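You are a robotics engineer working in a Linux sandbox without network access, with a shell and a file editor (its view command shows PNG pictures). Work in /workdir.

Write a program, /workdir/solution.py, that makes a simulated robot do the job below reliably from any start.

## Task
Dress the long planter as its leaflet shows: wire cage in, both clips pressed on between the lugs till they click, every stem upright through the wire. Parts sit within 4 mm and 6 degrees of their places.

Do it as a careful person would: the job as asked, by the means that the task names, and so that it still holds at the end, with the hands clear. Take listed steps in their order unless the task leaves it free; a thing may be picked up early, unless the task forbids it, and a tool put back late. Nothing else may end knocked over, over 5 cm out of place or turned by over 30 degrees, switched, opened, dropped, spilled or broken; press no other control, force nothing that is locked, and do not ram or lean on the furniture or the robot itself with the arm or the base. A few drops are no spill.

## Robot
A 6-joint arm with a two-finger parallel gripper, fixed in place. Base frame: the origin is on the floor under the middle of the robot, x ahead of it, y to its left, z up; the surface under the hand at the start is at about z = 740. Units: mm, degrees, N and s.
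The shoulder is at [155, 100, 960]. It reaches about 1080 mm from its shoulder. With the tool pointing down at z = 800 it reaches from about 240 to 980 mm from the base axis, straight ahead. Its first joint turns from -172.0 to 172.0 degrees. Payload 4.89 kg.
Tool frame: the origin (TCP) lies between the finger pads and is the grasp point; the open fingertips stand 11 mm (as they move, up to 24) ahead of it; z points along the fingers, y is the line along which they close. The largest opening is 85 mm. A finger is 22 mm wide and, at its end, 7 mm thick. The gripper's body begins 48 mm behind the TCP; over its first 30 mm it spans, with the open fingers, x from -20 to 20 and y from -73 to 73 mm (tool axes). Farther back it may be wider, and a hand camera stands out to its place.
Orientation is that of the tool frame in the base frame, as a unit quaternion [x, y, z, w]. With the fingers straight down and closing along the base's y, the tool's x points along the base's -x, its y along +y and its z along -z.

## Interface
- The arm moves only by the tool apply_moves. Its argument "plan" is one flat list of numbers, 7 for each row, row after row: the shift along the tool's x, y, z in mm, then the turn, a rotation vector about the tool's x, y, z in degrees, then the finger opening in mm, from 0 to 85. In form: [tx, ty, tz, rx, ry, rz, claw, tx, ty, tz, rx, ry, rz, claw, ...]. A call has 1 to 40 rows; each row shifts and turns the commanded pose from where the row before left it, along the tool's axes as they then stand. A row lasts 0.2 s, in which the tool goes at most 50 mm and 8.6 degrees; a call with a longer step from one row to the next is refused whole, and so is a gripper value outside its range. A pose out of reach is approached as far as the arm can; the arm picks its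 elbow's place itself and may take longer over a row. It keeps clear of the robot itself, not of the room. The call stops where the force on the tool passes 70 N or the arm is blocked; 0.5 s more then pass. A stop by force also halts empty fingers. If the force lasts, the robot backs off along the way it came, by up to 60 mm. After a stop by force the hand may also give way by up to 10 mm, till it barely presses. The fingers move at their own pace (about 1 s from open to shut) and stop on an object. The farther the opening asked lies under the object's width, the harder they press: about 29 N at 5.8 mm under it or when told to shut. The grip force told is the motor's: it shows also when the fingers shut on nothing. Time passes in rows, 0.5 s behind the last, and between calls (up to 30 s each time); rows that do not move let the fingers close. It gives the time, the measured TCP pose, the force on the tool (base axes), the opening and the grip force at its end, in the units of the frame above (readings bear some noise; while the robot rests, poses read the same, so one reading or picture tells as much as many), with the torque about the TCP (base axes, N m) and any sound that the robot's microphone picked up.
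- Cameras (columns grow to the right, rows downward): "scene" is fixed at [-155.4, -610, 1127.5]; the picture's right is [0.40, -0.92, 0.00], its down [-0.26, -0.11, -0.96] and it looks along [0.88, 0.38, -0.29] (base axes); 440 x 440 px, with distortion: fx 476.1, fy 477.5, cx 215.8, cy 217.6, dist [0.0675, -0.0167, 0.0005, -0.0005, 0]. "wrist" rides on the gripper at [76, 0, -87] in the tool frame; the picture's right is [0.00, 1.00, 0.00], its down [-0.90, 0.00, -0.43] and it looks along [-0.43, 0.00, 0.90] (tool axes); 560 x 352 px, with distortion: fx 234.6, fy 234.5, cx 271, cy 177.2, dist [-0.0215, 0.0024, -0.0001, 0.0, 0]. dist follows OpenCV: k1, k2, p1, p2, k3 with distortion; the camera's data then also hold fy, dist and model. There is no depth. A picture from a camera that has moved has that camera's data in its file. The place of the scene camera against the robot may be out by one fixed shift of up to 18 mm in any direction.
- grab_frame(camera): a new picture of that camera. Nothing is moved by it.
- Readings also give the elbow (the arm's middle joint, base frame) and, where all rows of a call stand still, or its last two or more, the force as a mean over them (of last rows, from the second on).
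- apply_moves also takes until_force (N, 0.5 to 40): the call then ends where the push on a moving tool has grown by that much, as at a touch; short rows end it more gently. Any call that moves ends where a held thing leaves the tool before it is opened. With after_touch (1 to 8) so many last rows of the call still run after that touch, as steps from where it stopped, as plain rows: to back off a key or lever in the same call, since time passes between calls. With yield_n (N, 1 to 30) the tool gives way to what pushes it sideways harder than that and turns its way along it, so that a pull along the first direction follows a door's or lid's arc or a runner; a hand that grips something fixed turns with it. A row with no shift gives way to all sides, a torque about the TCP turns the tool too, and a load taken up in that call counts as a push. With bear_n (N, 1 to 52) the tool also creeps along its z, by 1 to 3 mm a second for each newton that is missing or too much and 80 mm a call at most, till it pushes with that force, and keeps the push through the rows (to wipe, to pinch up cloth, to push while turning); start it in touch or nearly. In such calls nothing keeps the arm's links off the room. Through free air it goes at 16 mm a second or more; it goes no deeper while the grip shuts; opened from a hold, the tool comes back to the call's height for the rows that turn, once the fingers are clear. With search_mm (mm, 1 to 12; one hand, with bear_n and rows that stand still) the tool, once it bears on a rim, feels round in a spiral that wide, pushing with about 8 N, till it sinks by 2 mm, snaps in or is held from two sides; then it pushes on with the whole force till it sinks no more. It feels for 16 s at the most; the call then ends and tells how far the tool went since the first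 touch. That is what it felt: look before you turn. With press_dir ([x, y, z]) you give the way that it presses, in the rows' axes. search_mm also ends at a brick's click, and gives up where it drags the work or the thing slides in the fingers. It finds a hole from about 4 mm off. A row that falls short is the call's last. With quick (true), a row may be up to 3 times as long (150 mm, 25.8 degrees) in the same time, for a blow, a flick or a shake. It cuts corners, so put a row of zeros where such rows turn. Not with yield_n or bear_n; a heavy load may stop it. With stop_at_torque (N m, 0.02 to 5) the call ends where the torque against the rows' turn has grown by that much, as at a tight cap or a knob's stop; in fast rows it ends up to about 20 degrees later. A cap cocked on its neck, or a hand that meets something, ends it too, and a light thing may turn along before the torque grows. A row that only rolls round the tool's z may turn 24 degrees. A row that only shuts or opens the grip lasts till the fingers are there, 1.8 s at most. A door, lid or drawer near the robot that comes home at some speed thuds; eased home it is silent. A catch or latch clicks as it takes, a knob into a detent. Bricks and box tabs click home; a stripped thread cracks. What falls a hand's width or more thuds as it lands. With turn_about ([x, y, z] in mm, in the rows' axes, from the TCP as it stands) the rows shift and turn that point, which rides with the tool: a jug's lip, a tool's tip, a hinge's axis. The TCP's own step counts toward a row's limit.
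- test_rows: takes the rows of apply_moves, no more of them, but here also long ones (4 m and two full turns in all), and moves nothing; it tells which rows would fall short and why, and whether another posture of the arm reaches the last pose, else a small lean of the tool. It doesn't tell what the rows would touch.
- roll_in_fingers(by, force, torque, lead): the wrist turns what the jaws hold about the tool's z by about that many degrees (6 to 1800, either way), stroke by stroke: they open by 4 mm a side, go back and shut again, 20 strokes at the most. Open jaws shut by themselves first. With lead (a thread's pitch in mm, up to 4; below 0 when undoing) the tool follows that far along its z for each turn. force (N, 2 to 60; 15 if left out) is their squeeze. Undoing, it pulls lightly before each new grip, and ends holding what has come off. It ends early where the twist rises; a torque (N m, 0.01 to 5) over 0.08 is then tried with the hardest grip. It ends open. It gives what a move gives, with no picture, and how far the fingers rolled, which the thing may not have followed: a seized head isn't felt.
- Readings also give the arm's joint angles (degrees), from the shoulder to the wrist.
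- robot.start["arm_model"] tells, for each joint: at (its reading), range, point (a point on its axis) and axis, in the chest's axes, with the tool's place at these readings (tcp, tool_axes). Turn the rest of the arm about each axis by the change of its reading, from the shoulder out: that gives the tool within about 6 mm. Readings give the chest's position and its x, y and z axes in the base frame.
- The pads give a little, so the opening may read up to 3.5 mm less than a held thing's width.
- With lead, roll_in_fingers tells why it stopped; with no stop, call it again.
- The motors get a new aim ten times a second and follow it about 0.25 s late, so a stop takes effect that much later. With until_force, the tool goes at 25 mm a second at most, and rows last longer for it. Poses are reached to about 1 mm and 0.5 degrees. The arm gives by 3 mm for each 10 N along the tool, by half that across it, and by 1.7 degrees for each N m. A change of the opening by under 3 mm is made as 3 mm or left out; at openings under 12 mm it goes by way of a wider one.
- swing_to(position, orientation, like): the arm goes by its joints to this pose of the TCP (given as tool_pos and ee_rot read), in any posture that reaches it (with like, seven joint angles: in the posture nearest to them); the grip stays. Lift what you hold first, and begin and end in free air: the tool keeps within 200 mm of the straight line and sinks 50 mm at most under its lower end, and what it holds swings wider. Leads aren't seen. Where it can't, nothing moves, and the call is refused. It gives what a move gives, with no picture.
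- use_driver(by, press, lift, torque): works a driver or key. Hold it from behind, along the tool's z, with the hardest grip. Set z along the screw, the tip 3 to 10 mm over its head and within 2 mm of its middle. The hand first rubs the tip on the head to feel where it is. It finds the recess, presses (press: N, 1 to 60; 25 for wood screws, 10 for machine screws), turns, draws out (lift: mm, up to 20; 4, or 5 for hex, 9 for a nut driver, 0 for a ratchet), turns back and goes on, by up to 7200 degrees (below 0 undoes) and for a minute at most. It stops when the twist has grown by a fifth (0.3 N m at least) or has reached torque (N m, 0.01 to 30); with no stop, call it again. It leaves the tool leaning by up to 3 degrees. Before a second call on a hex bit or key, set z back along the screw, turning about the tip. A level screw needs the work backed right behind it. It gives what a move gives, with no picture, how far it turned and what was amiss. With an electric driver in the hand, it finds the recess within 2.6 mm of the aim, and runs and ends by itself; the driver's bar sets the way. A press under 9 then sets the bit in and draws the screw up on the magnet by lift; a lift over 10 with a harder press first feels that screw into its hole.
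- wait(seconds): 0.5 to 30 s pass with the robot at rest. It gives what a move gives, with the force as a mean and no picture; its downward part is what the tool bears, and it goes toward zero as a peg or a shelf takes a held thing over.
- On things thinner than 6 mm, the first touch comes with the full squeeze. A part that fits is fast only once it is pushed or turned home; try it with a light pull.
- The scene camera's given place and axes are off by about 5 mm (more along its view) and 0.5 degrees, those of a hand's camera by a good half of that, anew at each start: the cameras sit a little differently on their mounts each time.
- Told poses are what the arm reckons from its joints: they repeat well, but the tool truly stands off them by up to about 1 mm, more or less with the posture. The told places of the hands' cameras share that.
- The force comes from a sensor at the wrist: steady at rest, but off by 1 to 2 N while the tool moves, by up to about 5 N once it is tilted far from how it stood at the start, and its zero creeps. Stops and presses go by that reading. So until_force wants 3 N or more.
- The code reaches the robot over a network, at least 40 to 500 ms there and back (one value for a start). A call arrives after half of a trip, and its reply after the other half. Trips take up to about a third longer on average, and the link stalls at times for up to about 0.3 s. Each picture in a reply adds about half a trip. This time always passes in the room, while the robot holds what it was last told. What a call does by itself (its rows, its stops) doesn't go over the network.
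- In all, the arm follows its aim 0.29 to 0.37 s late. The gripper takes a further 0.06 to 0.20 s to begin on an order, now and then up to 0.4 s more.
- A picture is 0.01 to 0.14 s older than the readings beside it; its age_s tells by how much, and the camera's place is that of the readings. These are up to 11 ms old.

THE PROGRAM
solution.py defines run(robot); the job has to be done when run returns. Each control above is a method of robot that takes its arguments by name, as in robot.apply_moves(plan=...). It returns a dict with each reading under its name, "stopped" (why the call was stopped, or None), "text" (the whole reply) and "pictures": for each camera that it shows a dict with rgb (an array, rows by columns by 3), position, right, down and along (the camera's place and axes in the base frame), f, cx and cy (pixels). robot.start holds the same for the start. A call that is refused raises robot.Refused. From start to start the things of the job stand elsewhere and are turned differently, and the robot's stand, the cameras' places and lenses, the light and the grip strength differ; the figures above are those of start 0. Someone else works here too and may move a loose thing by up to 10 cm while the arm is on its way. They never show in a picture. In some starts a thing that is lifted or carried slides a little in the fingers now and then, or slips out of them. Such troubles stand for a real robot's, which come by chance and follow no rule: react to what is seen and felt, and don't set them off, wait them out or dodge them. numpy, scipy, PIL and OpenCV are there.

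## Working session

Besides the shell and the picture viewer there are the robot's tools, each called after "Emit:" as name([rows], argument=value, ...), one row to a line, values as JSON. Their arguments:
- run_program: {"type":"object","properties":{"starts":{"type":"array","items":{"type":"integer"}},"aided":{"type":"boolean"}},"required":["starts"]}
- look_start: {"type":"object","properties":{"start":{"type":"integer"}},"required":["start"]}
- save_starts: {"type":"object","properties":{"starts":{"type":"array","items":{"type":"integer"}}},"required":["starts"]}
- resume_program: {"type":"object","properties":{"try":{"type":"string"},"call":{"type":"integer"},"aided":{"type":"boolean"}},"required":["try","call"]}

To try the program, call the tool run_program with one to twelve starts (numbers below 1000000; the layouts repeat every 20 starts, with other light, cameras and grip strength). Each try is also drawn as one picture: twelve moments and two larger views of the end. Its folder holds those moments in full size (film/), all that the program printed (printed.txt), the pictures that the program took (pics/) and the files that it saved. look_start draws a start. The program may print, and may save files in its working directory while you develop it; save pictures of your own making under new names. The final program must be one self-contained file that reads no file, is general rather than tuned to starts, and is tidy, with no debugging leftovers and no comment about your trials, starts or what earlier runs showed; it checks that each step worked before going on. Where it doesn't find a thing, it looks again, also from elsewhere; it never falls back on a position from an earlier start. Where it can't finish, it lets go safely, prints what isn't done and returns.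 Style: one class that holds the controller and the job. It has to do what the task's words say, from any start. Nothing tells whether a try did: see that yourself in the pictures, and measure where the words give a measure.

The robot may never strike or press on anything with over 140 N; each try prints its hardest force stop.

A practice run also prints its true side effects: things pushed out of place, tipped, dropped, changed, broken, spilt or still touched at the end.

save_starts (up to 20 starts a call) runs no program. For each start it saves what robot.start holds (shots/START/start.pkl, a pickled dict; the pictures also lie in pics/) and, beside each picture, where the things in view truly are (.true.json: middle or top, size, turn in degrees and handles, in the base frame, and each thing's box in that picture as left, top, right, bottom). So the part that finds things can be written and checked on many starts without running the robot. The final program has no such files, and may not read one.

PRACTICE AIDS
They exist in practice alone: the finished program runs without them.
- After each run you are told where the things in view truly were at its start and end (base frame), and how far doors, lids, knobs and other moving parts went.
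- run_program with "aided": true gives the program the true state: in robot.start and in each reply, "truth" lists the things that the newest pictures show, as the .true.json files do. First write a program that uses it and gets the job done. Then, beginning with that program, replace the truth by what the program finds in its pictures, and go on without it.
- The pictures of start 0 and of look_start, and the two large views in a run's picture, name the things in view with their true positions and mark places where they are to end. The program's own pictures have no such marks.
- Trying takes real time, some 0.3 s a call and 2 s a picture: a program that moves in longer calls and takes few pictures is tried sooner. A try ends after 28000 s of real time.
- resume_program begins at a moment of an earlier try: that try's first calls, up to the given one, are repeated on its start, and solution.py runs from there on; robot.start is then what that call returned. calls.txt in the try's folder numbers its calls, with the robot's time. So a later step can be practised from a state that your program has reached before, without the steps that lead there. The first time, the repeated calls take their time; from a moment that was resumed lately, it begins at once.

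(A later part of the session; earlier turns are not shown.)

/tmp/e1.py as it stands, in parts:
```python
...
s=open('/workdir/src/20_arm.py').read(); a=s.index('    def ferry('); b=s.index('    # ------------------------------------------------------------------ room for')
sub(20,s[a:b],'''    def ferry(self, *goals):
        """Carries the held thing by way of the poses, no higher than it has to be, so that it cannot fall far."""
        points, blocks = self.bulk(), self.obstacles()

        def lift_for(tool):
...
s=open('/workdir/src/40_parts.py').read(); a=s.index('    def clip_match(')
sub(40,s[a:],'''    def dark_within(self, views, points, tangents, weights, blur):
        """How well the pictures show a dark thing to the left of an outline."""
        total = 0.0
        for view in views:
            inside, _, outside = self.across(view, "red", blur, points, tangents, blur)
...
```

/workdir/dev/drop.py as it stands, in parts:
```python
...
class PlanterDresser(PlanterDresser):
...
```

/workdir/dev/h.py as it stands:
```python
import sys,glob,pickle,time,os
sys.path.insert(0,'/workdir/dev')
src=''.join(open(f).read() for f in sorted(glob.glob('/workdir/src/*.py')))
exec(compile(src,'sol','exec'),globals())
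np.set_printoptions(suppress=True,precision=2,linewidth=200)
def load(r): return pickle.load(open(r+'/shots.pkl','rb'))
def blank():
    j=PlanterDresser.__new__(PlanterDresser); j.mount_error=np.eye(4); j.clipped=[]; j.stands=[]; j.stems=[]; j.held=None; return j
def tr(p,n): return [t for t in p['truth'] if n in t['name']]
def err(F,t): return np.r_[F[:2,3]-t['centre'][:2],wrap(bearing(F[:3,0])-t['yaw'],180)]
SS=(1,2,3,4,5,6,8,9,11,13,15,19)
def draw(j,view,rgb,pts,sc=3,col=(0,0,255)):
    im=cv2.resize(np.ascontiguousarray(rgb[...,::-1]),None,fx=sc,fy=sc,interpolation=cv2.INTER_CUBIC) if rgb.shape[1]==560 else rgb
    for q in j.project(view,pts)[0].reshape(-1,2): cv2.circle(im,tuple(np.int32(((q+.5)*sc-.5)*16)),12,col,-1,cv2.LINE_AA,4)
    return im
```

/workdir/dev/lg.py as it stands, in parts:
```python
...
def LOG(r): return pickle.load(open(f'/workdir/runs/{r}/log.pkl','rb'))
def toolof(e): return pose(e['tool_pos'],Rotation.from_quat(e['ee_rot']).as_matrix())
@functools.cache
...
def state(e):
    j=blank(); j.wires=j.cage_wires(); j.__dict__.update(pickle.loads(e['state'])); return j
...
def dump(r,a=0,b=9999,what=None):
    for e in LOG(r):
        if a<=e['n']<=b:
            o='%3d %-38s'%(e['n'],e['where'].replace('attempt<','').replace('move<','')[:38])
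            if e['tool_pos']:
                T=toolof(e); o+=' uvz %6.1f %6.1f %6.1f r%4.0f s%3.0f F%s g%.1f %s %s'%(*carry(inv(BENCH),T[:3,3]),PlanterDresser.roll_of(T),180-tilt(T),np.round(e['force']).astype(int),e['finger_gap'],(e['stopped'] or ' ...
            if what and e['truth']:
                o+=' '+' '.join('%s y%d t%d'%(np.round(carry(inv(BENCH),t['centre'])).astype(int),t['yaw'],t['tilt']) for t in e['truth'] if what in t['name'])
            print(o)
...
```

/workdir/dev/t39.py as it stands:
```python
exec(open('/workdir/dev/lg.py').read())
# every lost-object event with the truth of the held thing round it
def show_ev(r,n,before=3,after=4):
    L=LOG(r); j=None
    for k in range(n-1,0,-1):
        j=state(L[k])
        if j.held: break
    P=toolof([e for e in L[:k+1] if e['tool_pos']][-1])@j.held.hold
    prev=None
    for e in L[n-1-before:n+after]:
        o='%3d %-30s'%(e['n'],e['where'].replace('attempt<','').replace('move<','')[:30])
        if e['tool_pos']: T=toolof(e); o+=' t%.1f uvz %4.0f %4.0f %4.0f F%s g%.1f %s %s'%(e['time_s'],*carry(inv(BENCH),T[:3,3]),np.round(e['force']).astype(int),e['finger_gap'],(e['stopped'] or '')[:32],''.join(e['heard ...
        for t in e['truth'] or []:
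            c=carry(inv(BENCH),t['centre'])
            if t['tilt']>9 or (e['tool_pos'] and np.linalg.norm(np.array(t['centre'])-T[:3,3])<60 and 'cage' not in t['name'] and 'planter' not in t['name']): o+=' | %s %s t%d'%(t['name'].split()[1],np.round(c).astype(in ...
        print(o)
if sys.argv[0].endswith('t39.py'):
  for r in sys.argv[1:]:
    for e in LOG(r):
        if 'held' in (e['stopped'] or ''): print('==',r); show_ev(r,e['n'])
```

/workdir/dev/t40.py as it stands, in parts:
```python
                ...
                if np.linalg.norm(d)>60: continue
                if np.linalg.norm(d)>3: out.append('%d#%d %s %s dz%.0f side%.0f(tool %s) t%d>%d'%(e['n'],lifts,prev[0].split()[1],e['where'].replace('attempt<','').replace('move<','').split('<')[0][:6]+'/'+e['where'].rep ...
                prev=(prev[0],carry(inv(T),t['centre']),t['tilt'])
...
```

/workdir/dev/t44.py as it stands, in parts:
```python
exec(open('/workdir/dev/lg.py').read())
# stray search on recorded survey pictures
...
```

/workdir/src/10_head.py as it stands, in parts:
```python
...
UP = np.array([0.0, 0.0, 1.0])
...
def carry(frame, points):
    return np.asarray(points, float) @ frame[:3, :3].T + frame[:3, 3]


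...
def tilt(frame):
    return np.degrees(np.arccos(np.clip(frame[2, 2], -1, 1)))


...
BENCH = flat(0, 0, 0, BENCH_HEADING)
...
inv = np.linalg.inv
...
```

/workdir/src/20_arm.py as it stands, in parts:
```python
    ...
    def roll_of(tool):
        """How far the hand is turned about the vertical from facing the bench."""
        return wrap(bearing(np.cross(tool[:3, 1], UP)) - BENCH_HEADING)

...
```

```bash
cd /workdir; for s in 43 44 45 46 47 48 49 50 51; do echo "=== $s"; grep -v '^=>\|^find planter\|^cage\|^planter' runs/025_start$s/out.txt | sed 's/gauge [^]]*\] [-0-9.]* //g; s/\[0\.[0-9 .]*\] //g; s/line 0\.0[0-9] \[[^]]*\] t[0-9]* //g; s/line 0\.1[0-4] \[[^]]*\] t[0-9]* //g; s/the arm was stopped: forced drop//; s/stray 0\.0[0-7] .*//; s/the [a-z]* stem at [-0-9., ]*://' | cut -c1-150 | grep 'DROP\|line\|stray\|clip\|finger\|stem\|CAP' | grep -v '^find clip\|^stems'; done | cut -c1-150
```

```text
=== 43
DROP part at 176/580 [468. 111. 762.] the second clip: 
DROP dahlia at 382/445 [497. 268. 798.]  
stray 0.14 0.00 [382. 256. 732.] [29. 13. 95.]
DROP sprig at 320/547 [618.  65. 822.]  
stray 0.12 0.00 [401. 256. 732.] [86. 12. 50.]
stray 0.08 0.51 [528.  42. 742.] [99. 13.  2.]
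w (55, 110) room 5 room 6 270/8 CAP
=== 44
DROP part at 200/608 [494. 134. 762.] the second clip: 
DROP orange at 190/546 [602. 237. 822.]  
line 0.18 [695. 290. 843.] t78 stray 0.42 0.65 [746. 379. 863.] [-50. -85. -16.]
 the fingers missed the stem
stray 0.38 0.31 [740. 375. 869.] [-42. -86. -30.]
 the fingers missed the stem
stray 0.38 0.61 [743. 376. 869.] [-45. -85. -28.]
o (60, 45) room 8  the fallen stem has to be laid down first
stray 0.26 0.96 [497. 290. 743.] [   1. -100.    9.]
DROP white at 388/555 [568. 144. 852.]  
line 0.19 [598.  41. 776.] t33 stray 0.23 0.49 [587.  62. 757.] [ 31. -63.  72.]
 the fingers missed the stem
stray 0.22 0.62 [629. -23. 851.] [-32.  64. -70.]
 the fingers missed the stem
stray 0.20 0.65 [631. -24. 850.] [-33.  64. -69.]
w (80, 95) room -3  something is in the way of the stem
stray 0.21 0.64 [631. -24. 850.] [-33.  64. -69.]
 the fingers missed the stem
line 0.15 [598.  40. 783.] t18 stray 0.22 0.49 [588.  61. 758.] [ 30. -64.  71.]
 the fingers missed the stem
stray 0.20 0.64 [631. -25. 851.] [-33.  64. -69.]
 the fingers missed the stem
stray 0.18 0.65 [631. -24. 849.] [-33.  64. -69.]
 the fingers missed the stem
stray 0.19 0.67 [631. -26. 847.] [-33.  66. -67.]
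 the fingers missed the stem
stray 0.21 0.64 [631.  17. 780.] [ -5. -51.  86.]
 the fingers missed the stem
stray 0.20 0.65 [636.  27. 758.] [ -8. -49.  87.]
DROP red at 341/445 [665. 298. 954.]  
CAP
=== 45
DROP part at 346/570 [521. 189. 787.] the first clip: 
right clip (90, 5.0) 5.0 [-24, 0]
the second clip: something is in the way of the clip
right clip (90, 5.0) 5.0 [-24, 0]
the second clip: something is in the way of the clip
right clip (90, 5.0) 5.0 [-23, 0]
the second clip: something is in the way of the clip
right clip (90, 5.0) 5.0 [-23, 0]
the second clip: something is in the way of the clip
right clip (90, 5.0) 5.0 [-24, 0]
the second clip: something is in the way of the clip
right clip (90, 5.0) 5.0 [-24, 0]
the second clip: something is in the way of the clip
Not done: the second clip; finding the planter; all stems.
=== 46
DROP part at 108/568 [483.  67. 762.] the second clip: 
DROP orange at 14/497 [667. -26. 849.]  
line 0.29 [646.  10. 801.] t86 line 0.18 [669.  -9. 825.] t33 line 0.16 [598.  18. 826.] t21 line 0.15 [642.  31. 755.] t74 stray 0.33 0.96 [546.  54.
 the fingers missed the stem
stray 0.28 0.60 [544.  54. 787.] [ 91. -39.  11.]
o (80, 95) room -9  the fallen stem has to be laid down first
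stray 0.26 0.94 [481. 295. 743.] [  -3. -100.    9.]
DROP sprig at 176/363 [595. 183. 808.]  
stray 0.19 0.68 [505. 124. 807.] [93. 34. 16.]
s (80, 95) room 23  the fallen stem has to be laid down first
stray 0.16 0.99 [491. 294. 742.] [-13. -99.   6.]
DROP sprig at 295/545 [607.  84. 864.]  
stray 0.10 0.40 [647. 127. 762.] [-10.  44.  89.]
 the fingers missed the stem
stray 0.08 0.53 [647. 123. 737.] [-8. 45. 89.]
stray 0.11 0.40 [625. 214. 862.] [ 78. -45. -44.]
 the fingers missed the stem
stray 0.11 0.41 [626. 213. 861.] [ 78. -44. -45.]
 the fingers missed the stem
stray 0.12 0.38 [625. 214. 861.] [ 78. -44. -44.]
 the fingers missed the stem
stray 0.08 0.34 [622. 354. 819.] [ 10. -99.   1.]
w (45, 103) room 20 room 8 240/8 [ 2.2  6.2 38.3] room 8 240/8 [ 2.5  5.8 37.5] room 8 240/8 [ 3.6  7.2 35.3]  the stem does not go through the wire
stray 0.27 0.80 [479. 291. 743.] [  1. -99.  10.]
DROP white at 65/400 [647. 211. 901.]  
stray 0.25 0.80 [527. -32. 743.] [-29.  95.  11.]
DROP white at 381/401 [480. 224. 792.]  
CAP
=== 47
line 0.17 [452. 104. 746.] t86 stray 0.26 0.63 [385. 103. 736.] [99.  3. 15.]
stray 0.24 0.87 [499. 286. 743.] [  4. -99.  11.]
 the fingers missed the stem
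line 0.21 [496. 101. 755.] t81 stray 0.27 0.96 [492. 205. 743.] [  3. -99.  12.]
DROP dahlia at 91/196 [424. 201. 787.]  
DROP sprig at 250/330 [643. 167. 878.]  
stray 0.20 0.50 [538. 208. 828.] [100.  -8.   0.]
s (90, 70) room 8  the fallen stem has to be laid down first
stray 0.13 0.63 [503. 293. 742.] [   1. -100.    6.]
line 0.21 [476. 235. 747.] t81 stray 0.28 0.80 [432. 245. 743.] [ 97. -22.  11.]
 the fingers missed the stem
stray 0.28 0.80 [432. 238. 743.] [ 98. -17.  12.]
w (65, 114) room 8 room 6 240/8 [ 4.5  7.7 21.7] room 5 240/8 [ 4.8  7.6 22. ] room 5 240/8 [ 3.7  9.  21.8]  the stem does not go through the wire
stray 0.26 0.80 [499. 291. 742.] [  3. -99.  11.]
DROP white at 212/398 [612. 221. 890.]  
line 0.21 [489. 166. 745.] t86 stray 0.27 0.79 [447. 187. 743.] [ 90. -43.  10.]
DROP white at 372/398 [644. 219. 877.]  
line 0.21 [581. 184. 790.] t46 CAP
=== 48
DROP dahlia at 226/443 [525. 372. 877.]  
stray 0.23 0.90 [571. 163. 742.] [-4. 99. 12.]
stray 0.23 0.87 [500. 292. 743.] [  4. -99.  11.]
DROP dahlia at 230/299 [631. 220. 889.]  
line 0.22 [573. 123. 804.] t54 stray 0.38 1.00 [480. 112. 742.] [83. 10. 55.]
DROP orange at 158/292 [573. 242. 847.]  
DROP white at 213/451 [604. 196. 887.]  
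DROP red at 35/363 [493. 231. 785.]  
stray 0.08 0.00 [643.  84. 822.] [99. 16.  0.]
CAP
=== 49
DROP orange at 270/496 [570.  59. 843.]  
line 0.29 [475.  96. 749.] t86 stray 0.31 0.87 [430.  74. 743.] [90. 44.  9.]
o (65, 138) room 8 room 7 30/4 [-0.2 -0.2  0.7]  the stem is not in its cell
line 0.22 [715. 173. 796.] t21 
stray 0.11 0.54 [768. 181. 738.] [-53.  21.  82.]
 the fingers missed the stem
stray 0.12 0.44 [770. 177. 742.] [-52.  24.  82.]
 the fingers missed the stem
stray 0.13 0.40 [770. 179. 741.] [-53.  22.  82.]
 the fingers missed the stem
stray 0.12 0.46 [768. 176. 743.] [-52.  26.  81.]
 the fingers missed the stem
DROP white at 10/468 [470. 218. 760.]  
line 0.15 [696. 189. 852.] t37 stray 0.13 0.42 [712. 158. 816.] [-37.  59.  72.]
 the fingers missed the stem
stray 0.10 0.46 [710. 163. 821.] [-40.  56.  73.]
line 0.16 [696. 189. 852.] t37 stray 0.15 0.53 [714. 150. 810.] [-34.  65.  68.]
 the fingers missed the stem
stray 0.25 0.54 [716. 144. 808.] [-22.  73.  64.]
 the fingers missed the stem
stray 0.23 0.48 [700. 197. 854.] [ 22. -74. -63.]
w (90, 45) room 1  the fallen stem has to be laid down first
line 0.17 [750. 224. 804.] t46 line 0.16 [700. 230. 821.] t62 line 0.15 [651. 273. 839.] t29 stray 0.12 0.52 [718. 218. 832.] [ 79.  18. -58.]
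DROP white at 52/436 [485. 215. 791.]  
line 0.22 [692. 343. 825.] t81 line 0.19 [676. 358. 904.] t13 line 0.18 [699. 231. 816.] t66 stray 0.52 0.42 [715. 434. 831.] [-29. -96.   3.]
w (90, 45) room 11  the fallen stem has to be laid down first
stray 0.43 0.49 [481. 286. 743.] [  -2. -100.    9.]
DROP white at 29/310 [619. 407. 830.]  
stray 0.24 0.59 [634. 158. 819.] [20. 98. -0.]
 the fingers missed the stem
stray 0.15 0.49 [633. 147. 810.] [21. 98. -0.]
 the fingers missed the stem
stray 0.08 0.62 [667. 329. 825.] [-22. -97.   0.]
line 0.38 [471. 184. 752.] t86 line 0.16 [700. 228. 820.] t62 stray 0.32 0.80 [534. 139. 742.] [-81.  57.  12.]
DROP red at 263/635 [622. 245. 864.]  
line 0.38 [464. 269. 748.] t82 line 0.15 [732. 215. 827.] t37 stray 0.44 0.97 [424. 250. 743.] [90. 41. 12.]
r (55, 98.5) room 8 room -3 120/8 [-0.6 -1.8 79.5] CAP
=== 50
DROP part at 400/581 [550. 188. 832.] the first clip: 
DROP dahlia at 22/315 [478. 226. 772.]  
line 0.28 [452.  87. 746.] t86 stray 0.37 0.50 [393.  79. 739.] [98. 11. 14.]
d (65, 144) room 8 room 80 0/0 [1.  1.8 5.1]  the stem is not in its cell
line 0.37 [670. 243. 843.] t21 stray 0.29 0.85 [635. 232. 741.] [32. 11. 94.]
DROP red at 50/392 [490. 220. 792.]  
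stray 0.21 0.00 [631. 115. 822.] [100.  -3.  -1.]
stray 0.14 0.00 [730. 112. 743.] [-84.   3.  54.]
stray 0.12 0.00 [701. 362. 786.] [-55.  -3.  84.]
stray 0.08 0.00 [642. 149. 755.] [  5.   2. 100.]
stray 0.08 0.00 [633. 147. 768.] [ -8. -47.  88.]
stray 0.08 0.00 [635. 155. 760.] [-11. -45.  89.]
stray 0.22 0.00 [629. 116. 822.] [100.  -3.  -0.]
stray 0.10 0.00 [751. 111. 752.] [-99.   4.  16.]
CAP
=== 51
DROP sprig at 302/333 [671. 297. 882.]  
stray 0.08 0.00 [711.  91. 828.] [-92.  -0.  38.]
stray 0.14 0.22 [644.  91. 876.] [ 57.   1. -82.]
stray 0.11 0.12 [646.  92. 873.] [ 58.  -1. -81.]
stray 0.09 0.32 [625.  99. 761.] [-9. 44. 89.]
stray 0.10 0.73 [694. 299. 853.] [ 83.  -9. -55.]
stray 0.09 0.32 [627. 115. 735.] [-9. 24. 97.]
stray 0.10 0.69 [697. 299. 851.] [ 83.  -9. -55.]
DROP white at 138/430 [573. 202. 813.]  
line 0.33 [585. 208. 839.] t5 stray 0.50 0.35 [587. 205. 883.] [  -4.    6. -100.]
stray 0.46 0.38 [587. 205. 884.] [  -4.    6. -100.]
stray 0.49 0.35 [587. 205. 883.] [  -4.    6. -100.]
stray 0.49 0.36 [587. 205. 884.] [  -4.    6. -100.]
DROP white at 318/380 [508. 190. 795.]  
line 0.32 [585. 208. 844.] t5 line 0.15 [530.  50. 751.] t86 CAP
```

```bash
cd /workdir; python3 dev/lg.py d 025_start42 38 78 clip | cut -c1-250; python3 dev/t39.py 02{0,1,2,3,4}_start* 2>&1 | tail -30 | cut -c1-220
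```

```text
 38 travel<look<survey_stems<take_stock<pe uvz  589.3  366.7 1029.1 r  50 s 31 F[-1  0  0] g62.3   [465 438 756] y-43 t0
 39 snap<look<survey_stems<take_stock<pers [465 438 756] y-43 t0
 40 travel<look<survey_stems<take_stock<pe uvz  649.4  329.9 1019.9 r  90 s 36 F[0 0 1] g62.3   [465 438 756] y-43 t0
 41 snap<look<survey_stems<take_stock<pers [465 438 756] y-43 t0
 42 travel<look<survey_stems<take_stock<pe uvz  571.8   12.7 1037.8 r -10 s 26 F[-1  1  0] g62.3   [465 438 756] y-43 t0
 43 snap<look<survey_stems<take_stock<pers [465 438 756] y-43 t0
 44 travel<look<survey_stems<take_stock<pe uvz  589.0   71.7 1029.6 r -50 s 31 F[-1  0  0] g62.3   [465 438 756] y-43 t0
 45 snap<look<survey_stems<take_stock<pers [465 438 756] y-43 t0
 46 travel<look<survey_stems<take_stock<pe uvz  650.3  108.0 1019.7 r -90 s 36 F[-1  1 -1] g62.3   [465 438 756] y-43 t0
 47 snap<look<survey_stems<take_stock<pers [465 438 756] y-43 t0
 48 travel<look<find<locate_planter<set_cl uvz  733.6  243.1  983.3 r  -0 s 14 F[0 0 0] g62.3   [465 438 756] y-43 t0
 49 snap<look<find<locate_planter<set_clip [465 438 756] y-43 t0
 50 travel<look<overviews<sightings<find<t uvz  571.1  219.0 1197.7 r  -0 s  2 F[ 0  0 -1] g62.3   [465 438 756] y-43 t0
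 51 snap<look<overviews<sightings<find<tak [465 438 756] y-43 t0
 52 travel<look<find<take_clip<set_clip<<l uvz  515.6  436.1  983.5 r  -0 s 14 F[0 0 0] g62.3   [465 438 756] y-43 t0
 53 snap<look<find<take_clip<set_clip<<lam [465 438 756] y-43 t0
 54 travel<pick_up<take_clip<set_clip<<lam uvz  457.8  438.0  861.9 r   2 s 20 F[-1  0  0] g46.4   [465 438 756] y-43 t0
 55 snap<pick_up<take_clip<set_clip<<lambd [465 438 756] y-43 t0
 56 feel<pick_up<take_clip<set_clip<<lambd uvz  459.3  438.1  782.1 r   2 s 20 F[-1  0  0] g46.4   [465 438 756] y-43 t0
 57 grip<pick_up<take_clip<set_clip<<lambd uvz  459.0  437.5  782.2 r   2 s 20 F[-1  0  0] g27.9   [464 437 757] y-43 t0
 58 ferry<set_clip<<lambda><persist<dress  uvz  458.8  437.5  796.4 r   2 s 20 F[-1  0 -1] g27.9   [464 437 771] y-43 t0
 59 grip<ferry<set_clip<<lambda><persist<d uvz  458.8  437.5  796.6 r   2 s 20 F[-1  0  0] g35.9   [462 438 756] y-44 t0
 60 ferry<set_clip<<lambda><persist<dress  uvz  458.8  437.5  796.6 r   2 s 20 F[-1  0 -1] g35.9   [462 438 756] y-44 t0
 61 grip<let_go<put_down<persist<dress     uvz  458.8  437.5  796.7 r   2 s 20 F[-1  0  0] g27.9   [463 438 756] y-44 t0
 62 let_go<put_down<persist<dress          uvz  450.3  437.8  820.3 r   2 s 20 F[-1  0 -1] g27.9   [455 438 780] y-44 t0
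 63 let_go<put_down<persist<dress          uvz  450.1  438.1  875.2 r   2 s 20 F[-1  0  0] g27.9   [455 438 835] y-44 t0
 64 travel<look<find<locate_planter<set_cl uvz  734.5  244.1  989.3 r   0 s 14 F[0 0 0] g27.9   [716 244 954] y-46 t34
 65 snap<look<find<locate_planter<set_clip [716 244 953] y-46 t34
 66 travel<look<overviews<sightings<find<t uvz  572.0  219.8 1197.7 r   0 s  2 F[0 0 0] g27.9   [ 561  220 1159] y-46 t22
 67 snap<look<overviews<sightings<find<tak [ 561  220 1159] y-46 t22
 68 travel<look<find<take_clip<set_clip<<l uvz  564.8  -11.2  989.8 r   0 s 14 F[0 0 0] g27.9   [547 -11 954] y-46 t34
 69 snap<look<find<take_clip<set_clip<<lam [547 -11 954] y-46 t34
 70 travel<pick_up<take_clip<set_clip<<lam uvz  504.4   -9.6  863.2 r -35 s 20 F[-1  0  0] g46.0  heard: thud [529 -25 747] y94 t90
 71 snap<pick_up<take_clip<set_clip<<lambd [529 -25 747] y94 t90
 72 travel<look<find<locate_planter<set_cl uvz  732.8  243.5  987.1 r   0 s 14 F[0 0 0] g46.0   [529 -25 747] y94 t90
 73 snap<look<find<locate_planter<set_clip [529 -25 747] y94 t90
 74 travel<look<overviews<sightings<find<t uvz  571.2  218.9 1197.3 r   0 s  2 F[0 0 0] g46.0   [529 -25 747] y94 t90
 75 snap<look<overviews<sightings<find<tak [529 -25 747] y94 t90
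 76 travel<look<find<take_clip<set_clip<<l uvz  574.8  -20.3  988.4 r   0 s 14 F[0 0 0] g46.0   [529 -25 747] y94 t90
 77 snap<look<find<take_clip<set_clip<<lam [529 -25 747] y94 t90
 78 travel<pick_up<right_clip<take_clip<se uvz  534.9  -29.0  844.5 r -34 s  0 F[-1  0  0] g46.0   [529 -25 747] y94 t90
Traceback (most recent call last):
  File "/workdir/dev/t39.py", line 19, in <module>
    for e in LOG(r):
             ~~~^^^
  File "<string>", line 5, in LOG
FileNotFoundError: [Errno 2] No such file or directory: '/workdir/runs/020_start*/log.pkl'
```

```bash
cd /workdir; python3 dev/lg.py d 025_start42 78 92 clip | cut -c1-230; python3 dev/lg.py d 025_start45 1 200 | grep 'right_clip' | head -4| cut -c1-230; ls runs | tr '\n' ' '; python3 dev/t39.py $(ls runs | grep '^02[1-4]') 2>&1 | tail -30 | cut -c1-220
```

```text
 78 travel<pick_up<right_clip<take_clip<se uvz  534.9  -29.0  844.5 r -34 s  0 F[-1  0  0] g46.0   [529 -25 747] y94 t90
 79 feel<pick_up<right_clip<take_clip<set_ uvz  535.6  -29.9  775.7 r -34 s  0 F[0 0 2] g46.0 stopped in row 5: the force on the tool changed by as much a  [529 -25 747] y110 t90
 80 travel<look<find<locate_planter<set_cl uvz  733.1  242.1  987.6 r  -0 s 14 F[0 0 0] g46.0   [529 -25 747] y100 t90
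 81 snap<look<find<locate_planter<set_clip [529 -25 747] y100 t90
 82 travel<look<overviews<sightings<find<t uvz  570.5  219.6 1197.0 r  -0 s  2 F[0 0 0] g46.0   [529 -25 747] y100 t90
 83 snap<look<overviews<sightings<find<tak [529 -25 747] y100 t90
 84 travel<look<find<take_clip<set_clip<<l uvz  573.8  -17.9  987.7 r   0 s 14 F[0 0 0] g46.0   [529 -25 747] y100 t90
 85 snap<look<find<take_clip<set_clip<<lam [529 -25 747] y100 t90
 86 travel<pick_up<take_clip<set_clip<<lam uvz  518.1  -16.6  862.7 r -35 s 20 F[-1  0  0] g46.0   [529 -25 747] y100 t90
 87 snap<pick_up<take_clip<set_clip<<lambd [529 -25 747] y100 t90
 88 feel<pick_up<take_clip<set_clip<<lambd uvz  518.2  -16.6  782.9 r -35 s 20 F[0 0 0] g46.0   [529 -25 747] y100 t90
 89 grip<pick_up<take_clip<set_clip<<lambd uvz  518.2  -16.7  783.2 r -35 s 20 F[0 0 0] g27.9   [529 -25 747] y100 t90
 90 ferry<set_clip<<lambda><persist<dress  uvz  681.7  143.0  887.4 r -89 s 20 F[0 0 0] g27.9   [529 -25 747] y100 t90
 91 snap<set_clip<<lambda><persist<dress   [529 -25 747] y100 t90
 92 set_clip<<lambda><persist<dress        uvz  682.3  143.5  873.9 r -89 s 20 F[0 0 0] g27.9   [529 -25 747] y100 t90
 88 travel<pick_up<right_clip<take_clip<se uvz  539.5  180.7  843.7 r -24 s  0 F[ 0 -1  1] g45.6  
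 89 feel<pick_up<right_clip<take_clip<set_ uvz  539.0  180.9  775.9 r -24 s  0 F[1 0 2] g45.6 stopped in row 4: the force on the tool changed by as much a 
 96 travel<pick_up<right_clip<take_clip<se uvz  539.1  180.7  844.3 r -25 s  0 F[ 0 -1  0] g45.6  
 97 feel<pick_up<right_clip<take_clip<set_ uvz  538.7  180.0  775.9 r -25 s  0 F[ 1 -1  1] g45.9 stopped in row 5: the force on the tool changed by as much a 
002_start0 003_start7 004_start7 005_start7 006_start7 007_start7 008_start7 009_start0 010_start7 011_start1 011_start11 011_start13 011_start15 011_start19 011_start2 011_start3 011_start4 011_start5 011_start6 011_start8 011_start9 012_start7 013_start7 014_start0 014_start1 014_start2 014_start3 014_start4 014_start5 014_start6 014_start7 015_start0 015_start3 015_start7 016_start0 016_start3 016_start6 016_start8 017_start0 018_start0 019_start0 019_start15 019_start4 019_start8 020_start0 020_start15 020_start4 020_start8 021_start8 022_start20 022_start21 022_start22 022_start23 022_start24 022_start25 022_start26 022_start27 022_start28 022_start29 022_start30 022_start31 023_start23 023_start25 023_start29 024_start22 024_start23 024_start25 024_start26 024_start29 024_start31 024_start32 024_start33 024_start34 024_start35 024_start36 024_start37 025_start40 025_start41 025_start42 025_start43 025_start44 025_start45 025_start46 025_start47 025_start48 025_start49 025_start50 025_start51 Traceback (most recent call last):
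  File "/workdir/dev/t39.py", line 19, in <module>
    for e in LOG(r):
             ~~~^^^
  File "<string>", line 5, in LOG
FileNotFoundError: [Errno 2] No such file or directory: '/workdir/runs/021_start8/log.pkl'
```

```bash
cd /workdir; python3 dev/t39.py $(ls runs | grep '^02[2-4]') 2>&1 | tail -30 | cut -c1-240; for r in runs/024*; do echo $r $(tail -1 $r/out.txt | cut -c1-150); done
```

```text
280 let_go<put_down<persist<dress  t748.7 uvz  673  443  968 F[0 2 0] g14.8  
281 let_go<put_down<persist<dress  t750.0 uvz  674  443 1024 F[0 2 0] g14.8  
282 travel<measure_stem<next_stem< t753.2 uvz  663  475  990 F[0 2 0] g14.8  
== 024_start35
173 snap<set_stem<plant<persist<dr
174 feel<lower_stem<set_stem<plant t431.0 uvz  673  127  886 F[3 0 1] g4.8 stopped in row 32: the force on   | green [655 141 845] t3 | clip [665 123 831] t0
175 lower_stem<set_stem<plant<pers t434.5 uvz  677  127  969 F[2 0 0] g4.8   | green [658 141 929] t2
176 travel<gauge_stem<set_stem<pla t440.9 uvz  461  229  923 F[-3  1 -1] g0.0 stopped in row 29: the held thin heard: thud | green [571 197 842] t102
177 grip<let_go<put_down<persist<d t442.3 uvz  461  229  923 F[-3  1 -1] g14.8   | green [569 202 827] t91
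178 let_go<put_down<persist<dress  t443.4 uvz  443  229  940 F[-1  0 -2] g14.8   | green [569 202 827] t91
179 let_go<put_down<persist<dress  t444.5 uvz  442  229  995 F[-2  1 -1] g14.8   | green [569 202 827] t91
180 travel<measure_stem<next_stem< t448.2 uvz  633  -60  990 F[-2  0  0] g14.8   | green [569 202 827] t91
== 024_start35
355 grip<take_stem<plant<persist<d t870.4 uvz  726  444  861 F[ 1  1 -3] g5.2   | green [569 202 827] t91 | white [724 427 819] t3
356 take_stem<plant<persist<dress  t872.5 uvz  727  442  950 F[ 1  0 -3] g4.8   | green [569 202 827] t91 | white [727 423 898] t5
357 travel<gauge_stem<set_stem<pla t877.9 uvz  460  229  876 F[-2  0 -1] g4.8   | green [569 202 827] t91 | white [479 229 821] t6
358 feel<gauge_stem<set_stem<plant t879.3 uvz  461  228  862 F[-2  0 -1] g0.0 stopped in row 4: the held thing  | green [564 180 801] t54 | white [497 237 758] t86
359 grip<let_go<put_down<persist<d t880.6 uvz  461  228  862 F[-2  0 -1] g14.8   | green [564 179 801] t54 | white [489 232 750] t84
360 let_go<put_down<persist<dress  t881.7 uvz  444  228  880 F[-2  1 -1] g14.8   | green [564 179 801] t54 | white [489 232 750] t84
361 let_go<put_down<persist<dress  t882.9 uvz  444  227  935 F[-2  0 -2] g14.8   | green [564 179 801] t54 | white [489 232 750] t84
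362 travel<measure_stem<next_stem< t887.5 uvz  602  356  990 F[-2  0  1] g14.8   | green [564 179 801] t54 | white [489 232 750] t84
== 024_start37
 85 snap<pick_up<take_clip<set_cli
 86 feel<pick_up<take_clip<set_cli t197.5 uvz  467  -12  783 F[ 0 -1  1] g45.8  
 87 grip<pick_up<take_clip<set_cli t199.1 uvz  467  -12  783 F[ 0 -1  1] g28.0  
 88 ferry<set_clip<<lambda><persis t201.4 uvz  467  149  806 F[ 0 -1  1] g0.0 stopped in row 9: the held thing 
 89 grip<let_go<put_down<persist<d t202.8 uvz  467  149  806 F[ 0 -1  0] g14.7  
 90 let_go<put_down<persist<dress  t204.0 uvz  458  148  829 F[ 0 -1  1] g14.7  
 91 let_go<put_down<persist<dress  t205.2 uvz  458  148  884 F[0 0 0] g14.7  
 92 travel<look<find<locate_plante t208.6 uvz  740  240  989 F[0 0 0] g14.7  
runs/024_start22 The planter is dressed.
runs/024_start23 The planter is dressed.
runs/024_start25 CAP
runs/024_start26 The planter is dressed.
runs/024_start29 Not done: the white stem at 22.5, -39.
runs/024_start31 The planter is dressed.
runs/024_start32 The planter is dressed.
runs/024_start33 The planter is dressed.
runs/024_start34 The planter is dressed.
runs/024_start35 CAP
runs/024_start36 The planter is dressed.
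runs/024_start37 Not done: the second clip; finding the planter; all stems.
```

```bash
cd /workdir; cat > dev/t46.py <<'E'
exec(open('/workdir/dev/lg.py').read())
tot=0
for r in sys.argv[1:]:
    L=LOG(r); n=sum(e['where'].startswith('grip<take_stem') for e in L); tot+=n
    ev=[e for e in L if e['stopped'] and 'held' in e['stopped']]
    print(r,n,len(L),'; '.join('%d %s %s'%(e['n'],e['where'].replace('attempt<','').replace('move<','')[:24],carry(inv(BENCH),e['tool_pos']).round()) for e in ev))
print(tot)
E
python3 dev/t46.py $(ls runs | grep '^02[2-5]') | cut -c1-250
```

```text
022_start20 13 478 
022_start21 13 500 
022_start22 13 687 
022_start23 10 700 64 travel<set_clip<<lambda> [ 467.  422. 1008.]
022_start24 14 481 
022_start25 0 200 58 travel<set_clip<<lambda> [ 512.  359. 1008.]
022_start26 13 700 551 travel<set_stem<plant<pe [629. 153. 939.]
022_start27 13 461 
022_start28 16 595 
022_start29 0 128 58 travel<set_clip<<lambda> [ 497.  380. 1008.]
022_start30 13 483 
022_start31 13 700 
023_start23 2 125 
023_start25 2 125 
023_start29 2 125 
024_start22 13 468 
024_start23 15 526 
024_start25 16 750 
024_start26 14 532 
024_start29 13 735 218 feel<gauge_stem<set_stem [456. 218. 872.]
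024_start31 13 464 
024_start32 14 487 
024_start33 14 502 
024_start34 17 545 278 take_stem<plant<persist< [673. 427. 950.]
024_start35 13 750 176 travel<gauge_stem<set_st [461. 229. 923.]; 358 feel<gauge_stem<set_stem [461. 228. 862.]
024_start36 17 587 
024_start37 0 146 88 ferry<set_clip<<lambda>< [467. 149. 806.]
025_start40 24 750 514 feel<gauge_stem<set_stem [465. 212. 891.]
025_start41 14 750 
025_start42 0 142 
025_start43 9 750 
025_start44 26 750 665 ferry<gauge_stem<set_ste [490. 190. 913.]
025_start45 0 134 
025_start46 19 750 
025_start47 17 750 121 ferry<gauge_stem<set_ste [474. 227. 930.]; 575 feel<gauge_stem<set_stem [473. 225. 867.]
025_start48 14 750 
025_start49 28 750 469 ferry<put_down<persist<d [622. 196. 955.]
025_start50 16 750 
025_start51 9 750 
472
```

```bash
cd /workdir; cat > dev/t47.py <<'E'
# stem in the tool frame around a loss
exec(open('/workdir/dev/lg.py').read())
r,a,b=sys.argv[1],int(sys.argv[2]),int(sys.argv[3]); last=None
for e in LOG(r):
    if a<=e['n']<=b and e['tool_pos']:
        T=toolof(e); c=carry(T,[0,0,20]) if last is None else last
        ts=[t for t in e['truth'] or [] if 'stem' in t['name']]
        t=min(ts,key=lambda t:np.linalg.norm(np.array(t['centre'])-carry(T,[0,0,20])+UP*30)) if ts else None
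        print('%3d %-26s t%.1f'%(e['n'],e['where'].replace('attempt<','').replace('move<','')[:26],e['time_s']),carry(inv(BENCH),T[:3,3]).round(),'r%d s%d g%.1f'%(PlanterDresser.roll_of(T),180-tilt(T),e['finger_gap']),np.round(e['force']),(e['stopped'] or '')[11:34],t and (t['name'][:6],carry(inv(BENCH),t['centre']).round().tolist(),carry(inv(T),t['centre']).round(1).tolist(),t['tilt']))
E
python3 dev/t47.py 025_start40 510 515; python3 dev/t47.py 025_start44 662 666;python3 dev/t47.py 025_start47 118 122;python3 dev/t47.py 025_start47 571 576; python3 dev/t47.py 024_start29 214 219;python3 dev/t47.py 024_start34 276 279; python3 -c "
exec(open('/workdir/dev/lg.py').read())
print(LOG('025_start40')[512]['truth'][:3])"
```

```text
510 feel<take_stem<fetch<plant t1321.1 [494. 173. 771.] r-90 s39 g14.8 [-1.  2. -1.]  None
511 grip<take_stem<fetch<plant t1322.4 [494. 173. 771.] r-90 s39 g5.0 [-1.  2. -1.]  None
512 take_stem<fetch<plant<pers t1324.5 [493. 173. 861.] r-89 s39 g5.0 [-1.  2. -1.]  None
513 ferry<gauge_stem<set_stem< t1331.0 [465. 212. 891.] r0 s45 g0.0 [-2. -2. -2.]  None
514 feel<gauge_stem<set_stem<p t1331.3 [465. 212. 891.] r0 s45 g0.0 [-2. -2. -1.] row 1: the held thing l None
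515 grip<let_go<put_down<persi t1332.6 [465. 212. 891.] r0 s45 g14.8 [-2. -2. -2.]  None
662 feel<take_stem<fetch<plant t1729.8 [645. -27. 862.] r-159 s47 g14.8 [ 0. -1. -2.]  None
663 grip<take_stem<fetch<plant t1731.1 [646. -27. 862.] r-159 s47 g5.6 [ 0. -2. -2.]  None
664 take_stem<fetch<plant<pers t1733.4 [646. -26. 953.] r-159 s47 g4.9 [-1. -2. -2.]  None
665 ferry<gauge_stem<set_stem< t1738.7 [490. 190. 913.] r-19 s53 g0.0 [-4.  6.  5.] row 23: the held thing  None
666 grip<let_go<put_down<persi t1739.8 [490. 190. 913.] r-19 s53 g14.8 [-3.  6.  5.]  None
118 feel<take_stem<fetch<plant t250.6 [549. 487. 885.] r-2 s43 g14.7 [-2.  1. -0.]  None
119 grip<take_stem<fetch<plant t251.9 [549. 488. 885.] r-3 s43 g5.1 [-2.  1. -0.]  None
120 take_stem<fetch<plant<pers t253.8 [552. 484. 974.] r-2 s43 g5.1 [-2.  0. -0.]  None
121 ferry<gauge_stem<set_stem< t258.6 [474. 227. 930.] r0 s45 g0.0 [-1.  0. -1.] row 20: the held thing  None
122 grip<let_go<put_down<persi t259.9 [474. 227. 930.] r0 s45 g14.7 [-1.  0. -1.]  None
571 feel<take_stem<fetch<plant t1456.7 [698. 428. 858.] r-36 s42 g14.7 [-1.  1. -0.]  None
572 grip<take_stem<fetch<plant t1458.0 [698. 428. 858.] r-36 s42 g5.1 [-2.  1.  0.]  None
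573 take_stem<fetch<plant<pers t1460.1 [702. 424. 948.] r-36 s42 g5.1 [-1. -0. -1.]  None
574 ferry<gauge_stem<set_stem< t1464.5 [473. 225. 890.] r0 s45 g5.1 [-1.  2. -1.]  None
575 feel<gauge_stem<set_stem<p t1469.2 [473. 225. 867.] r0 s45 g0.0 [-2.  2. -0.] row 21: the held thing  None
576 grip<let_go<put_down<persi t1470.5 [473. 225. 867.] r0 s45 g14.7 [-2.  2. -0.]  None
214 feel<take_stem<plant<persi t575.8 [700. 449. 861.] r-96 s43 g14.8 [ 0. -0.  0.]  None
215 grip<take_stem<plant<persi t577.3 [700. 449. 860.] r-96 s43 g5.3 [0. 0. 0.]  None
216 take_stem<plant<persist<dr t579.6 [701. 445. 950.] r-91 s42 g5.3 [ 0. -0. -0.]  None
217 travel<gauge_stem<set_stem t585.3 [456. 218. 876.] r0 s45 g5.3 [-1. -1.  0.]  None
218 feel<gauge_stem<set_stem<p t586.1 [456. 218. 872.] r-1 s44 g0.0 [-1. -1.  0.] row 1: the held thing l None
219 grip<let_go<put_down<persi t587.7 [456. 218. 872.] r-1 s44 g14.8 [-1. -1.  0.]  None
276 feel<take_stem<plant<persi t742.5 [670. 430. 861.] r-88 s42 g14.8 [0. 2. 1.]  None
277 grip<take_stem<plant<persi t744.0 [670. 430. 861.] r-88 s42 g5.2 [0. 2. 1.]  None
278 take_stem<plant<persist<dr t746.0 [673. 427. 950.] r-88 s42 g0.0 [ 0.  2. -0.] row 6: the held thing l None
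279 grip<let_go<put_down<persi t747.4 [673. 427. 950.] r-88 s42 g14.8 [ 0.  2. -1.]  None
[{'name': 'long planter', 'centre': [655.0, -331.0, 783.0], 'size': [270.0, 130.0, 87.0], 'yaw': -148.0, 'tilt': 0, 'foot_top_z': [740.0, 827.0]}, {'name': 'wire cage', 'centre': [656.0, -330.0, 796.0], 'size': [246.0, 101.0, 100.0], 'yaw': -148.0, 'tilt': 0, 'foot_top_z': [746.0, 846.0]}, {'name': 'tall pink dahlia', 'centre': [650.0, -329.0, 845.0], 'size': [49.0, 47.0, 199.0], 'yaw': -131.0, 'tilt': 4, 'foot_top_z': [744.0, 946.0]}]
```

```bash
cd /workdir; sed -i "s/if 'stem' in t\['name'\]\]/if t['size'][2]>100 and t['size'][0]<70 or t['size'][0]>100 and 'clip' not in t['name'] and t['size'][1]<70 and t['size'][0]<215]/" dev/t47.py; python3 -c "
exec(open('/workdir/dev/lg.py').read())
print(sorted({t['name'] for e in LOG('025_start40') for t in e['truth'] or []}))
print([t for t in LOG('025_start40')[514]['truth'] if 'white' in t['name']])"; python3 dev/t47.py 025_start40 511 515; python3 dev/t47.py 025_start47 119 122;python3 dev/t47.py 025_start47 572 576; python3 dev/t47.py 024_start29 215 219;python3 dev/t47.py 024_start34 277 279
```

```text
['long planter', 'rim clip', 'short red rose', 'short white ranunculus', 'tall green sprig', 'tall orange ranunculus', 'tall pink dahlia', 'wire cage']
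[{'name': 'short white ranunculus', 'centre': [444.0, -159.0, 744.0], 'size': [35.0, 36.0, 145.0], 'yaw': 52.0, 'tilt': 79, 'foot_top_z': [707.0, 781.0]}, {'name': 'short white ranunculus', 'centre': [533.0, -502.0, 819.0], 'size': [35.0, 36.0, 145.0], 'yaw': -137.0, 'tilt': 3, 'foot_top_z': [745.0, 893.0]}, {'name': 'short white ranunculus', 'centre': [744.0, -148.0, 819.0], 'size': [35.0, 36.0, 145.0], 'yaw': -136.0, 'tilt': 3, 'foot_top_z': [745.0, 893.0]}, {'name': 'short white ranunculus', 'centre': [493.0, -460.0, 819.0], 'size': [35.0, 36.0, 145.0], 'yaw': -137.0, 'tilt': 3, 'foot_top_z': [745.0, 893.0]}]
511 grip<take_stem<fetch<plant t1322.4 [494. 173. 771.] r-90 s39 g5.0 [-1.  2. -1.]  ('short ', [494.0, 213.0, 750.0], [17.4, -0.4, 41.7], 84)
512 take_stem<fetch<plant<pers t1324.5 [493. 173. 861.] r-89 s39 g5.0 [-1.  2. -1.]  ('short ', [494.0, 214.0, 839.0], [17.4, 0.4, 42.4], 84)
513 ferry<gauge_stem<set_stem< t1331.0 [465. 212. 891.] r0 s45 g0.0 [-2. -2. -2.]  ('short ', [467.0, 204.0, 754.0], [96.2, -9.3, 97.6], 84)
514 feel<gauge_stem<set_stem<p t1331.3 [465. 212. 891.] r0 s45 g0.0 [-2. -2. -1.] row 1: the held thing l ('short ', [426.0, 202.0, 744.0], [131.8, -10.8, 75.9], 80)
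515 grip<let_go<put_down<persi t1332.6 [465. 212. 891.] r0 s45 g14.8 [-2. -2. -2.]  ('short ', [426.0, 202.0, 744.0], [131.6, -10.7, 75.8], 79)
119 grip<take_stem<fetch<plant t251.9 [549. 488. 885.] r-3 s43 g5.1 [-2.  1. -0.]  ('tall p', [566.0, 488.0, 845.0], [15.0, -0.4, 40.7], 2)
120 take_stem<fetch<plant<pers t253.8 [552. 484. 974.] r-2 s43 g5.1 [-2.  0. -0.]  ('tall p', [569.0, 485.0, 935.0], [14.5, 0.4, 40.4], 3)
121 ferry<gauge_stem<set_stem< t258.6 [474. 227. 930.] r0 s45 g0.0 [-1.  0. -1.] row 20: the held thing  ('tall p', [480.0, 105.0, 752.0], [120.4, -122.0, 130.6], 82)
122 grip<let_go<put_down<persi t259.9 [474. 227. 930.] r0 s45 g14.7 [-1.  0. -1.]  ('tall p', [480.0, 104.0, 752.0], [120.5, -123.2, 130.7], 82)
572 grip<take_stem<fetch<plant t1458.0 [698. 428. 858.] r-36 s42 g5.1 [-2.  1.  0.]  ('short ', [711.0, 417.0, 819.0], [13.8, -0.9, 40.1], 2)
573 take_stem<fetch<plant<pers t1460.1 [702. 424. 948.] r-36 s42 g5.1 [-1. -0. -1.]  ('short ', [715.0, 414.0, 909.0], [14.2, -0.6, 39.9], 3)
574 ferry<gauge_stem<set_stem< t1464.5 [473. 225. 890.] r0 s45 g5.1 [-1.  2. -1.]  ('short ', [491.0, 224.0, 851.0], [14.3, -0.5, 40.7], 0)
575 feel<gauge_stem<set_stem<p t1469.2 [473. 225. 867.] r0 s45 g0.0 [-2.  2. -0.] row 21: the held thing  ('short ', [499.0, 228.0, 750.0], [64.5, 3.8, 100.6], 83)
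576 grip<let_go<put_down<persi t1470.5 [473. 225. 867.] r0 s45 g14.7 [-2.  2. -0.]  ('short ', [499.0, 227.0, 750.0], [64.4, 2.4, 100.5], 83)
215 grip<take_stem<plant<persi t577.3 [700. 449. 860.] r-96 s43 g5.3 [0. 0. 0.]  ('short ', [697.0, 433.0, 819.0], [16.3, -0.2, 41.5], 2)
216 take_stem<plant<persist<dr t579.6 [701. 445. 950.] r-91 s42 g5.3 [ 0. -0. -0.]  ('short ', [699.0, 429.0, 909.0], [16.9, 0.1, 40.9], 3)
217 travel<gauge_stem<set_stem t585.3 [456. 218. 876.] r0 s45 g5.3 [-1. -1.  0.]  ('short ', [480.0, 214.0, 804.0], [33.6, -2.9, 67.7], 32)
218 feel<gauge_stem<set_stem<p t586.1 [456. 218. 872.] r-1 s44 g0.0 [-1. -1.  0.] row 1: the held thing l ('short ', [437.0, 246.0, 746.0], [103.0, 28.0, 75.5], 81)
219 grip<let_go<put_down<persi t587.7 [456. 218. 872.] r-1 s44 g14.8 [-1. -1.  0.]  ('short ', [438.0, 245.0, 746.0], [102.5, 27.3, 76.0], 81)
277 grip<take_stem<plant<persi t744.0 [670. 430. 861.] r-88 s42 g5.2 [0. 2. 1.]  ('short ', [669.0, 413.0, 819.0], [16.0, 0.4, 42.0], 3)
278 take_stem<plant<persist<dr t746.0 [673. 427. 950.] r-88 s42 g0.0 [ 0.  2. -0.] row 6: the held thing l ('short ', [665.0, 416.0, 820.0], [81.5, -3.3, 102.7], 2)
279 grip<let_go<put_down<persi t747.4 [673. 427. 950.] r-88 s42 g14.8 [ 0.  2. -1.]  ('short ', [668.0, 414.0, 819.0], [80.0, -0.4, 105.3], 1)
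```

```bash
cd /workdir; cat dev/h.py; cat > dev/t48.py <<'E'
# groups of stray views with the truth of the unknown stems
exec(open('/workdir/dev/lg.py').read())
KIND={'dahlia':'dahlia','orange':'orange','sprig':'sprig','white':'white','red':'red'}
LEN={'dahlia':199,'orange':175,'sprig':200,'white':145,'red':135}
def kind_of(t): return next((k for k in KIND if k in t['name']),None)
def groups(r,tag):
    out=[];cur=[]
    for e in LOG(r):
        if e['call']=='grab_frame' and tag in e['where'].split('<')[:3]:
            cur.append(e)
            if len(cur)==4: out.append(cur);cur=[]
        elif tag not in e['where'] and cur: out.append(cur);cur=[]
    return out
def unknown(r,g):
    j=state(g[0]); known=[carry(s.pose,UP*LEN[s.kind]/2) for s in j.stems]; u=[]
    for e in g:
        for t in e['truth'] or []:
            k=kind_of(t)
            if k and min([np.linalg.norm(c-t['centre']) for c in known]+[99])>14 and all(np.linalg.norm(np.array(t['centre'])-x['centre'])>3 for x in u): u.append(t)
    return u
if __name__=='__main__' and sys.argv[0].endswith('t48.py'):
  for r in sys.argv[1:]:
    last=None
    for g in groups(r,'sweep_bench'):
        u=unknown(r,g); s='; '.join('%s %s t%d'%(kind_of(t),carry(inv(BENCH),t['centre']).round().astype(int),t['tilt']) for t in u)
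        if s!=last: print(r[-2:],g[0]['n'],s)
        last=s
E
python3 dev/t48.py $(ls runs | grep '^025')
```

```text
import sys,glob,pickle,time,os
sys.path.insert(0,'/workdir/dev')
src=''.join(open(f).read() for f in sorted(glob.glob('/workdir/src/*.py')))
exec(compile(src,'sol','exec'),globals())
np.set_printoptions(suppress=True,precision=2,linewidth=200)
def load(r): return pickle.load(open(r+'/shots.pkl','rb'))
def blank():
    j=PlanterDresser.__new__(PlanterDresser); j.mount_error=np.eye(4); j.clipped=[]; j.stands=[]; j.stems=[]; j.held=None; return j
def tr(p,n): return [t for t in p['truth'] if n in t['name']]
def err(F,t): return np.r_[F[:2,3]-t['centre'][:2],wrap(bearing(F[:3,0])-t['yaw'],180)]
SS=(1,2,3,4,5,6,8,9,11,13,15,19)
def draw(j,view,rgb,pts,sc=3,col=(0,0,255)):
    im=cv2.resize(np.ascontiguousarray(rgb[...,::-1]),None,fx=sc,fy=sc,interpolation=cv2.INTER_CUBIC) if rgb.shape[1]==560 else rgb
    for q in j.project(view,pts)[0].reshape(-1,2): cv2.circle(im,tuple(np.int32(((q+.5)*sc-.5)*16)),12,col,-1,cv2.LINE_AA,4)
    return im
40 205 sprig [602 185 752] t85
40 475 white [616  94 828] t85
40 527 white [426 202 744] t79
40 647 white [510  71 750] t84
41 172 orange [414 180 742] t77
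41 293 sprig [790 431 751] t86
41 562 sprig [790 431 751] t86; white [596  97 750] t84
41 596 sprig [790 431 751] t86; white [508 221 749] t85
41 686 sprig [790 431 751] t86; white [475 267 750] t83
43 140 dahlia [379 253 719] t60
43 441 dahlia [379 253 719] t60; sprig [624  54 751] t86
44 161 orange [703 304 848] t99
44 335 white [607  22 800] t134
44 631 white [608  21 799] t132
46 188 orange [623  21 795] t84
46 285 sprig [597 156 821] t81
46 364 sprig [634  43 797] t86
46 648 sprig [634  43 797] t86; white [506  35 750] t84
46 701 sprig [634  43 797] t86; white [308 167  10] t84
47 136 dahlia [480 104 752] t82
47 201 dahlia [494 110 754] t83
47 236 dahlia [904  58  14] t83
47 446 dahlia [904  58  14] t83; sprig [636 197 830] t90
47 590 dahlia [904  58  14] t83; sprig [686 322 845] t6; white [499 227 750] t83
47 687 dahlia [904  58  14] t83; sprig [686 322 845] t6; white [508 155 750] t84
47 744 dahlia [904  58  14] t83; sprig [686 322 845] t6; white [580 181 792] t46
48 122 dahlia [566 262 753] t83
48 190 dahlia [560 122 796] t57
48 284 orange [246 354  10] t84
48 493 orange [246 354  10] t84; white [ 443 -409   71] t169
48 734 orange [246 354  10] t84; white [ 443 -409   71] t169; red [636   3  10] t83
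49 176 orange [508 112 751] t85
49 218 orange [708 166 827] t53
49 392 orange [709 168 828] t54; white [367  60  10] t84
49 480 dahlia [732 216 832] t65; orange [633 216 935] t85; sprig [725 309 845] t8; white [367  60  10] t84
49 533 dahlia [733 216 833] t65; orange [692 351 833] t88; sprig [729 313 844] t9; sprig [690 147 845] t8; white [591 117  10] t84; white [374  63  10] t84
49 613 dahlia [733 216 833] t65; orange [742 196 833] t4; sprig [729 313 844] t9; white [591 117  10] t84; white [482 177 750] t84; white [374  63  10] t84
49 655 dahlia [730 215 832] t65; orange [736 192 833] t5; sprig [728 313 844] t9; white [591 117  10] t84; white [482 177 750] t84; white [374  63  10] t84
49 723 dahlia [730 215 832] t65; orange [736 192 833] t6; sprig [728 313 844] t9; white [591 117  10] t84; white [374  63  10] t84; red [484 277 750] t83
50 133 dahlia [490  91 752] t82
50 175 dahlia [669 243 839] t21
50 530 red [-542  192   10] t83
51 224 sprig [778 290 801] t123
51 642 sprig [778 290 801] t123; white [585 207 812] t176
51 737 sprig [778 290 801] t123; white [585 207 812] t176; white [516  33 750] t84
```

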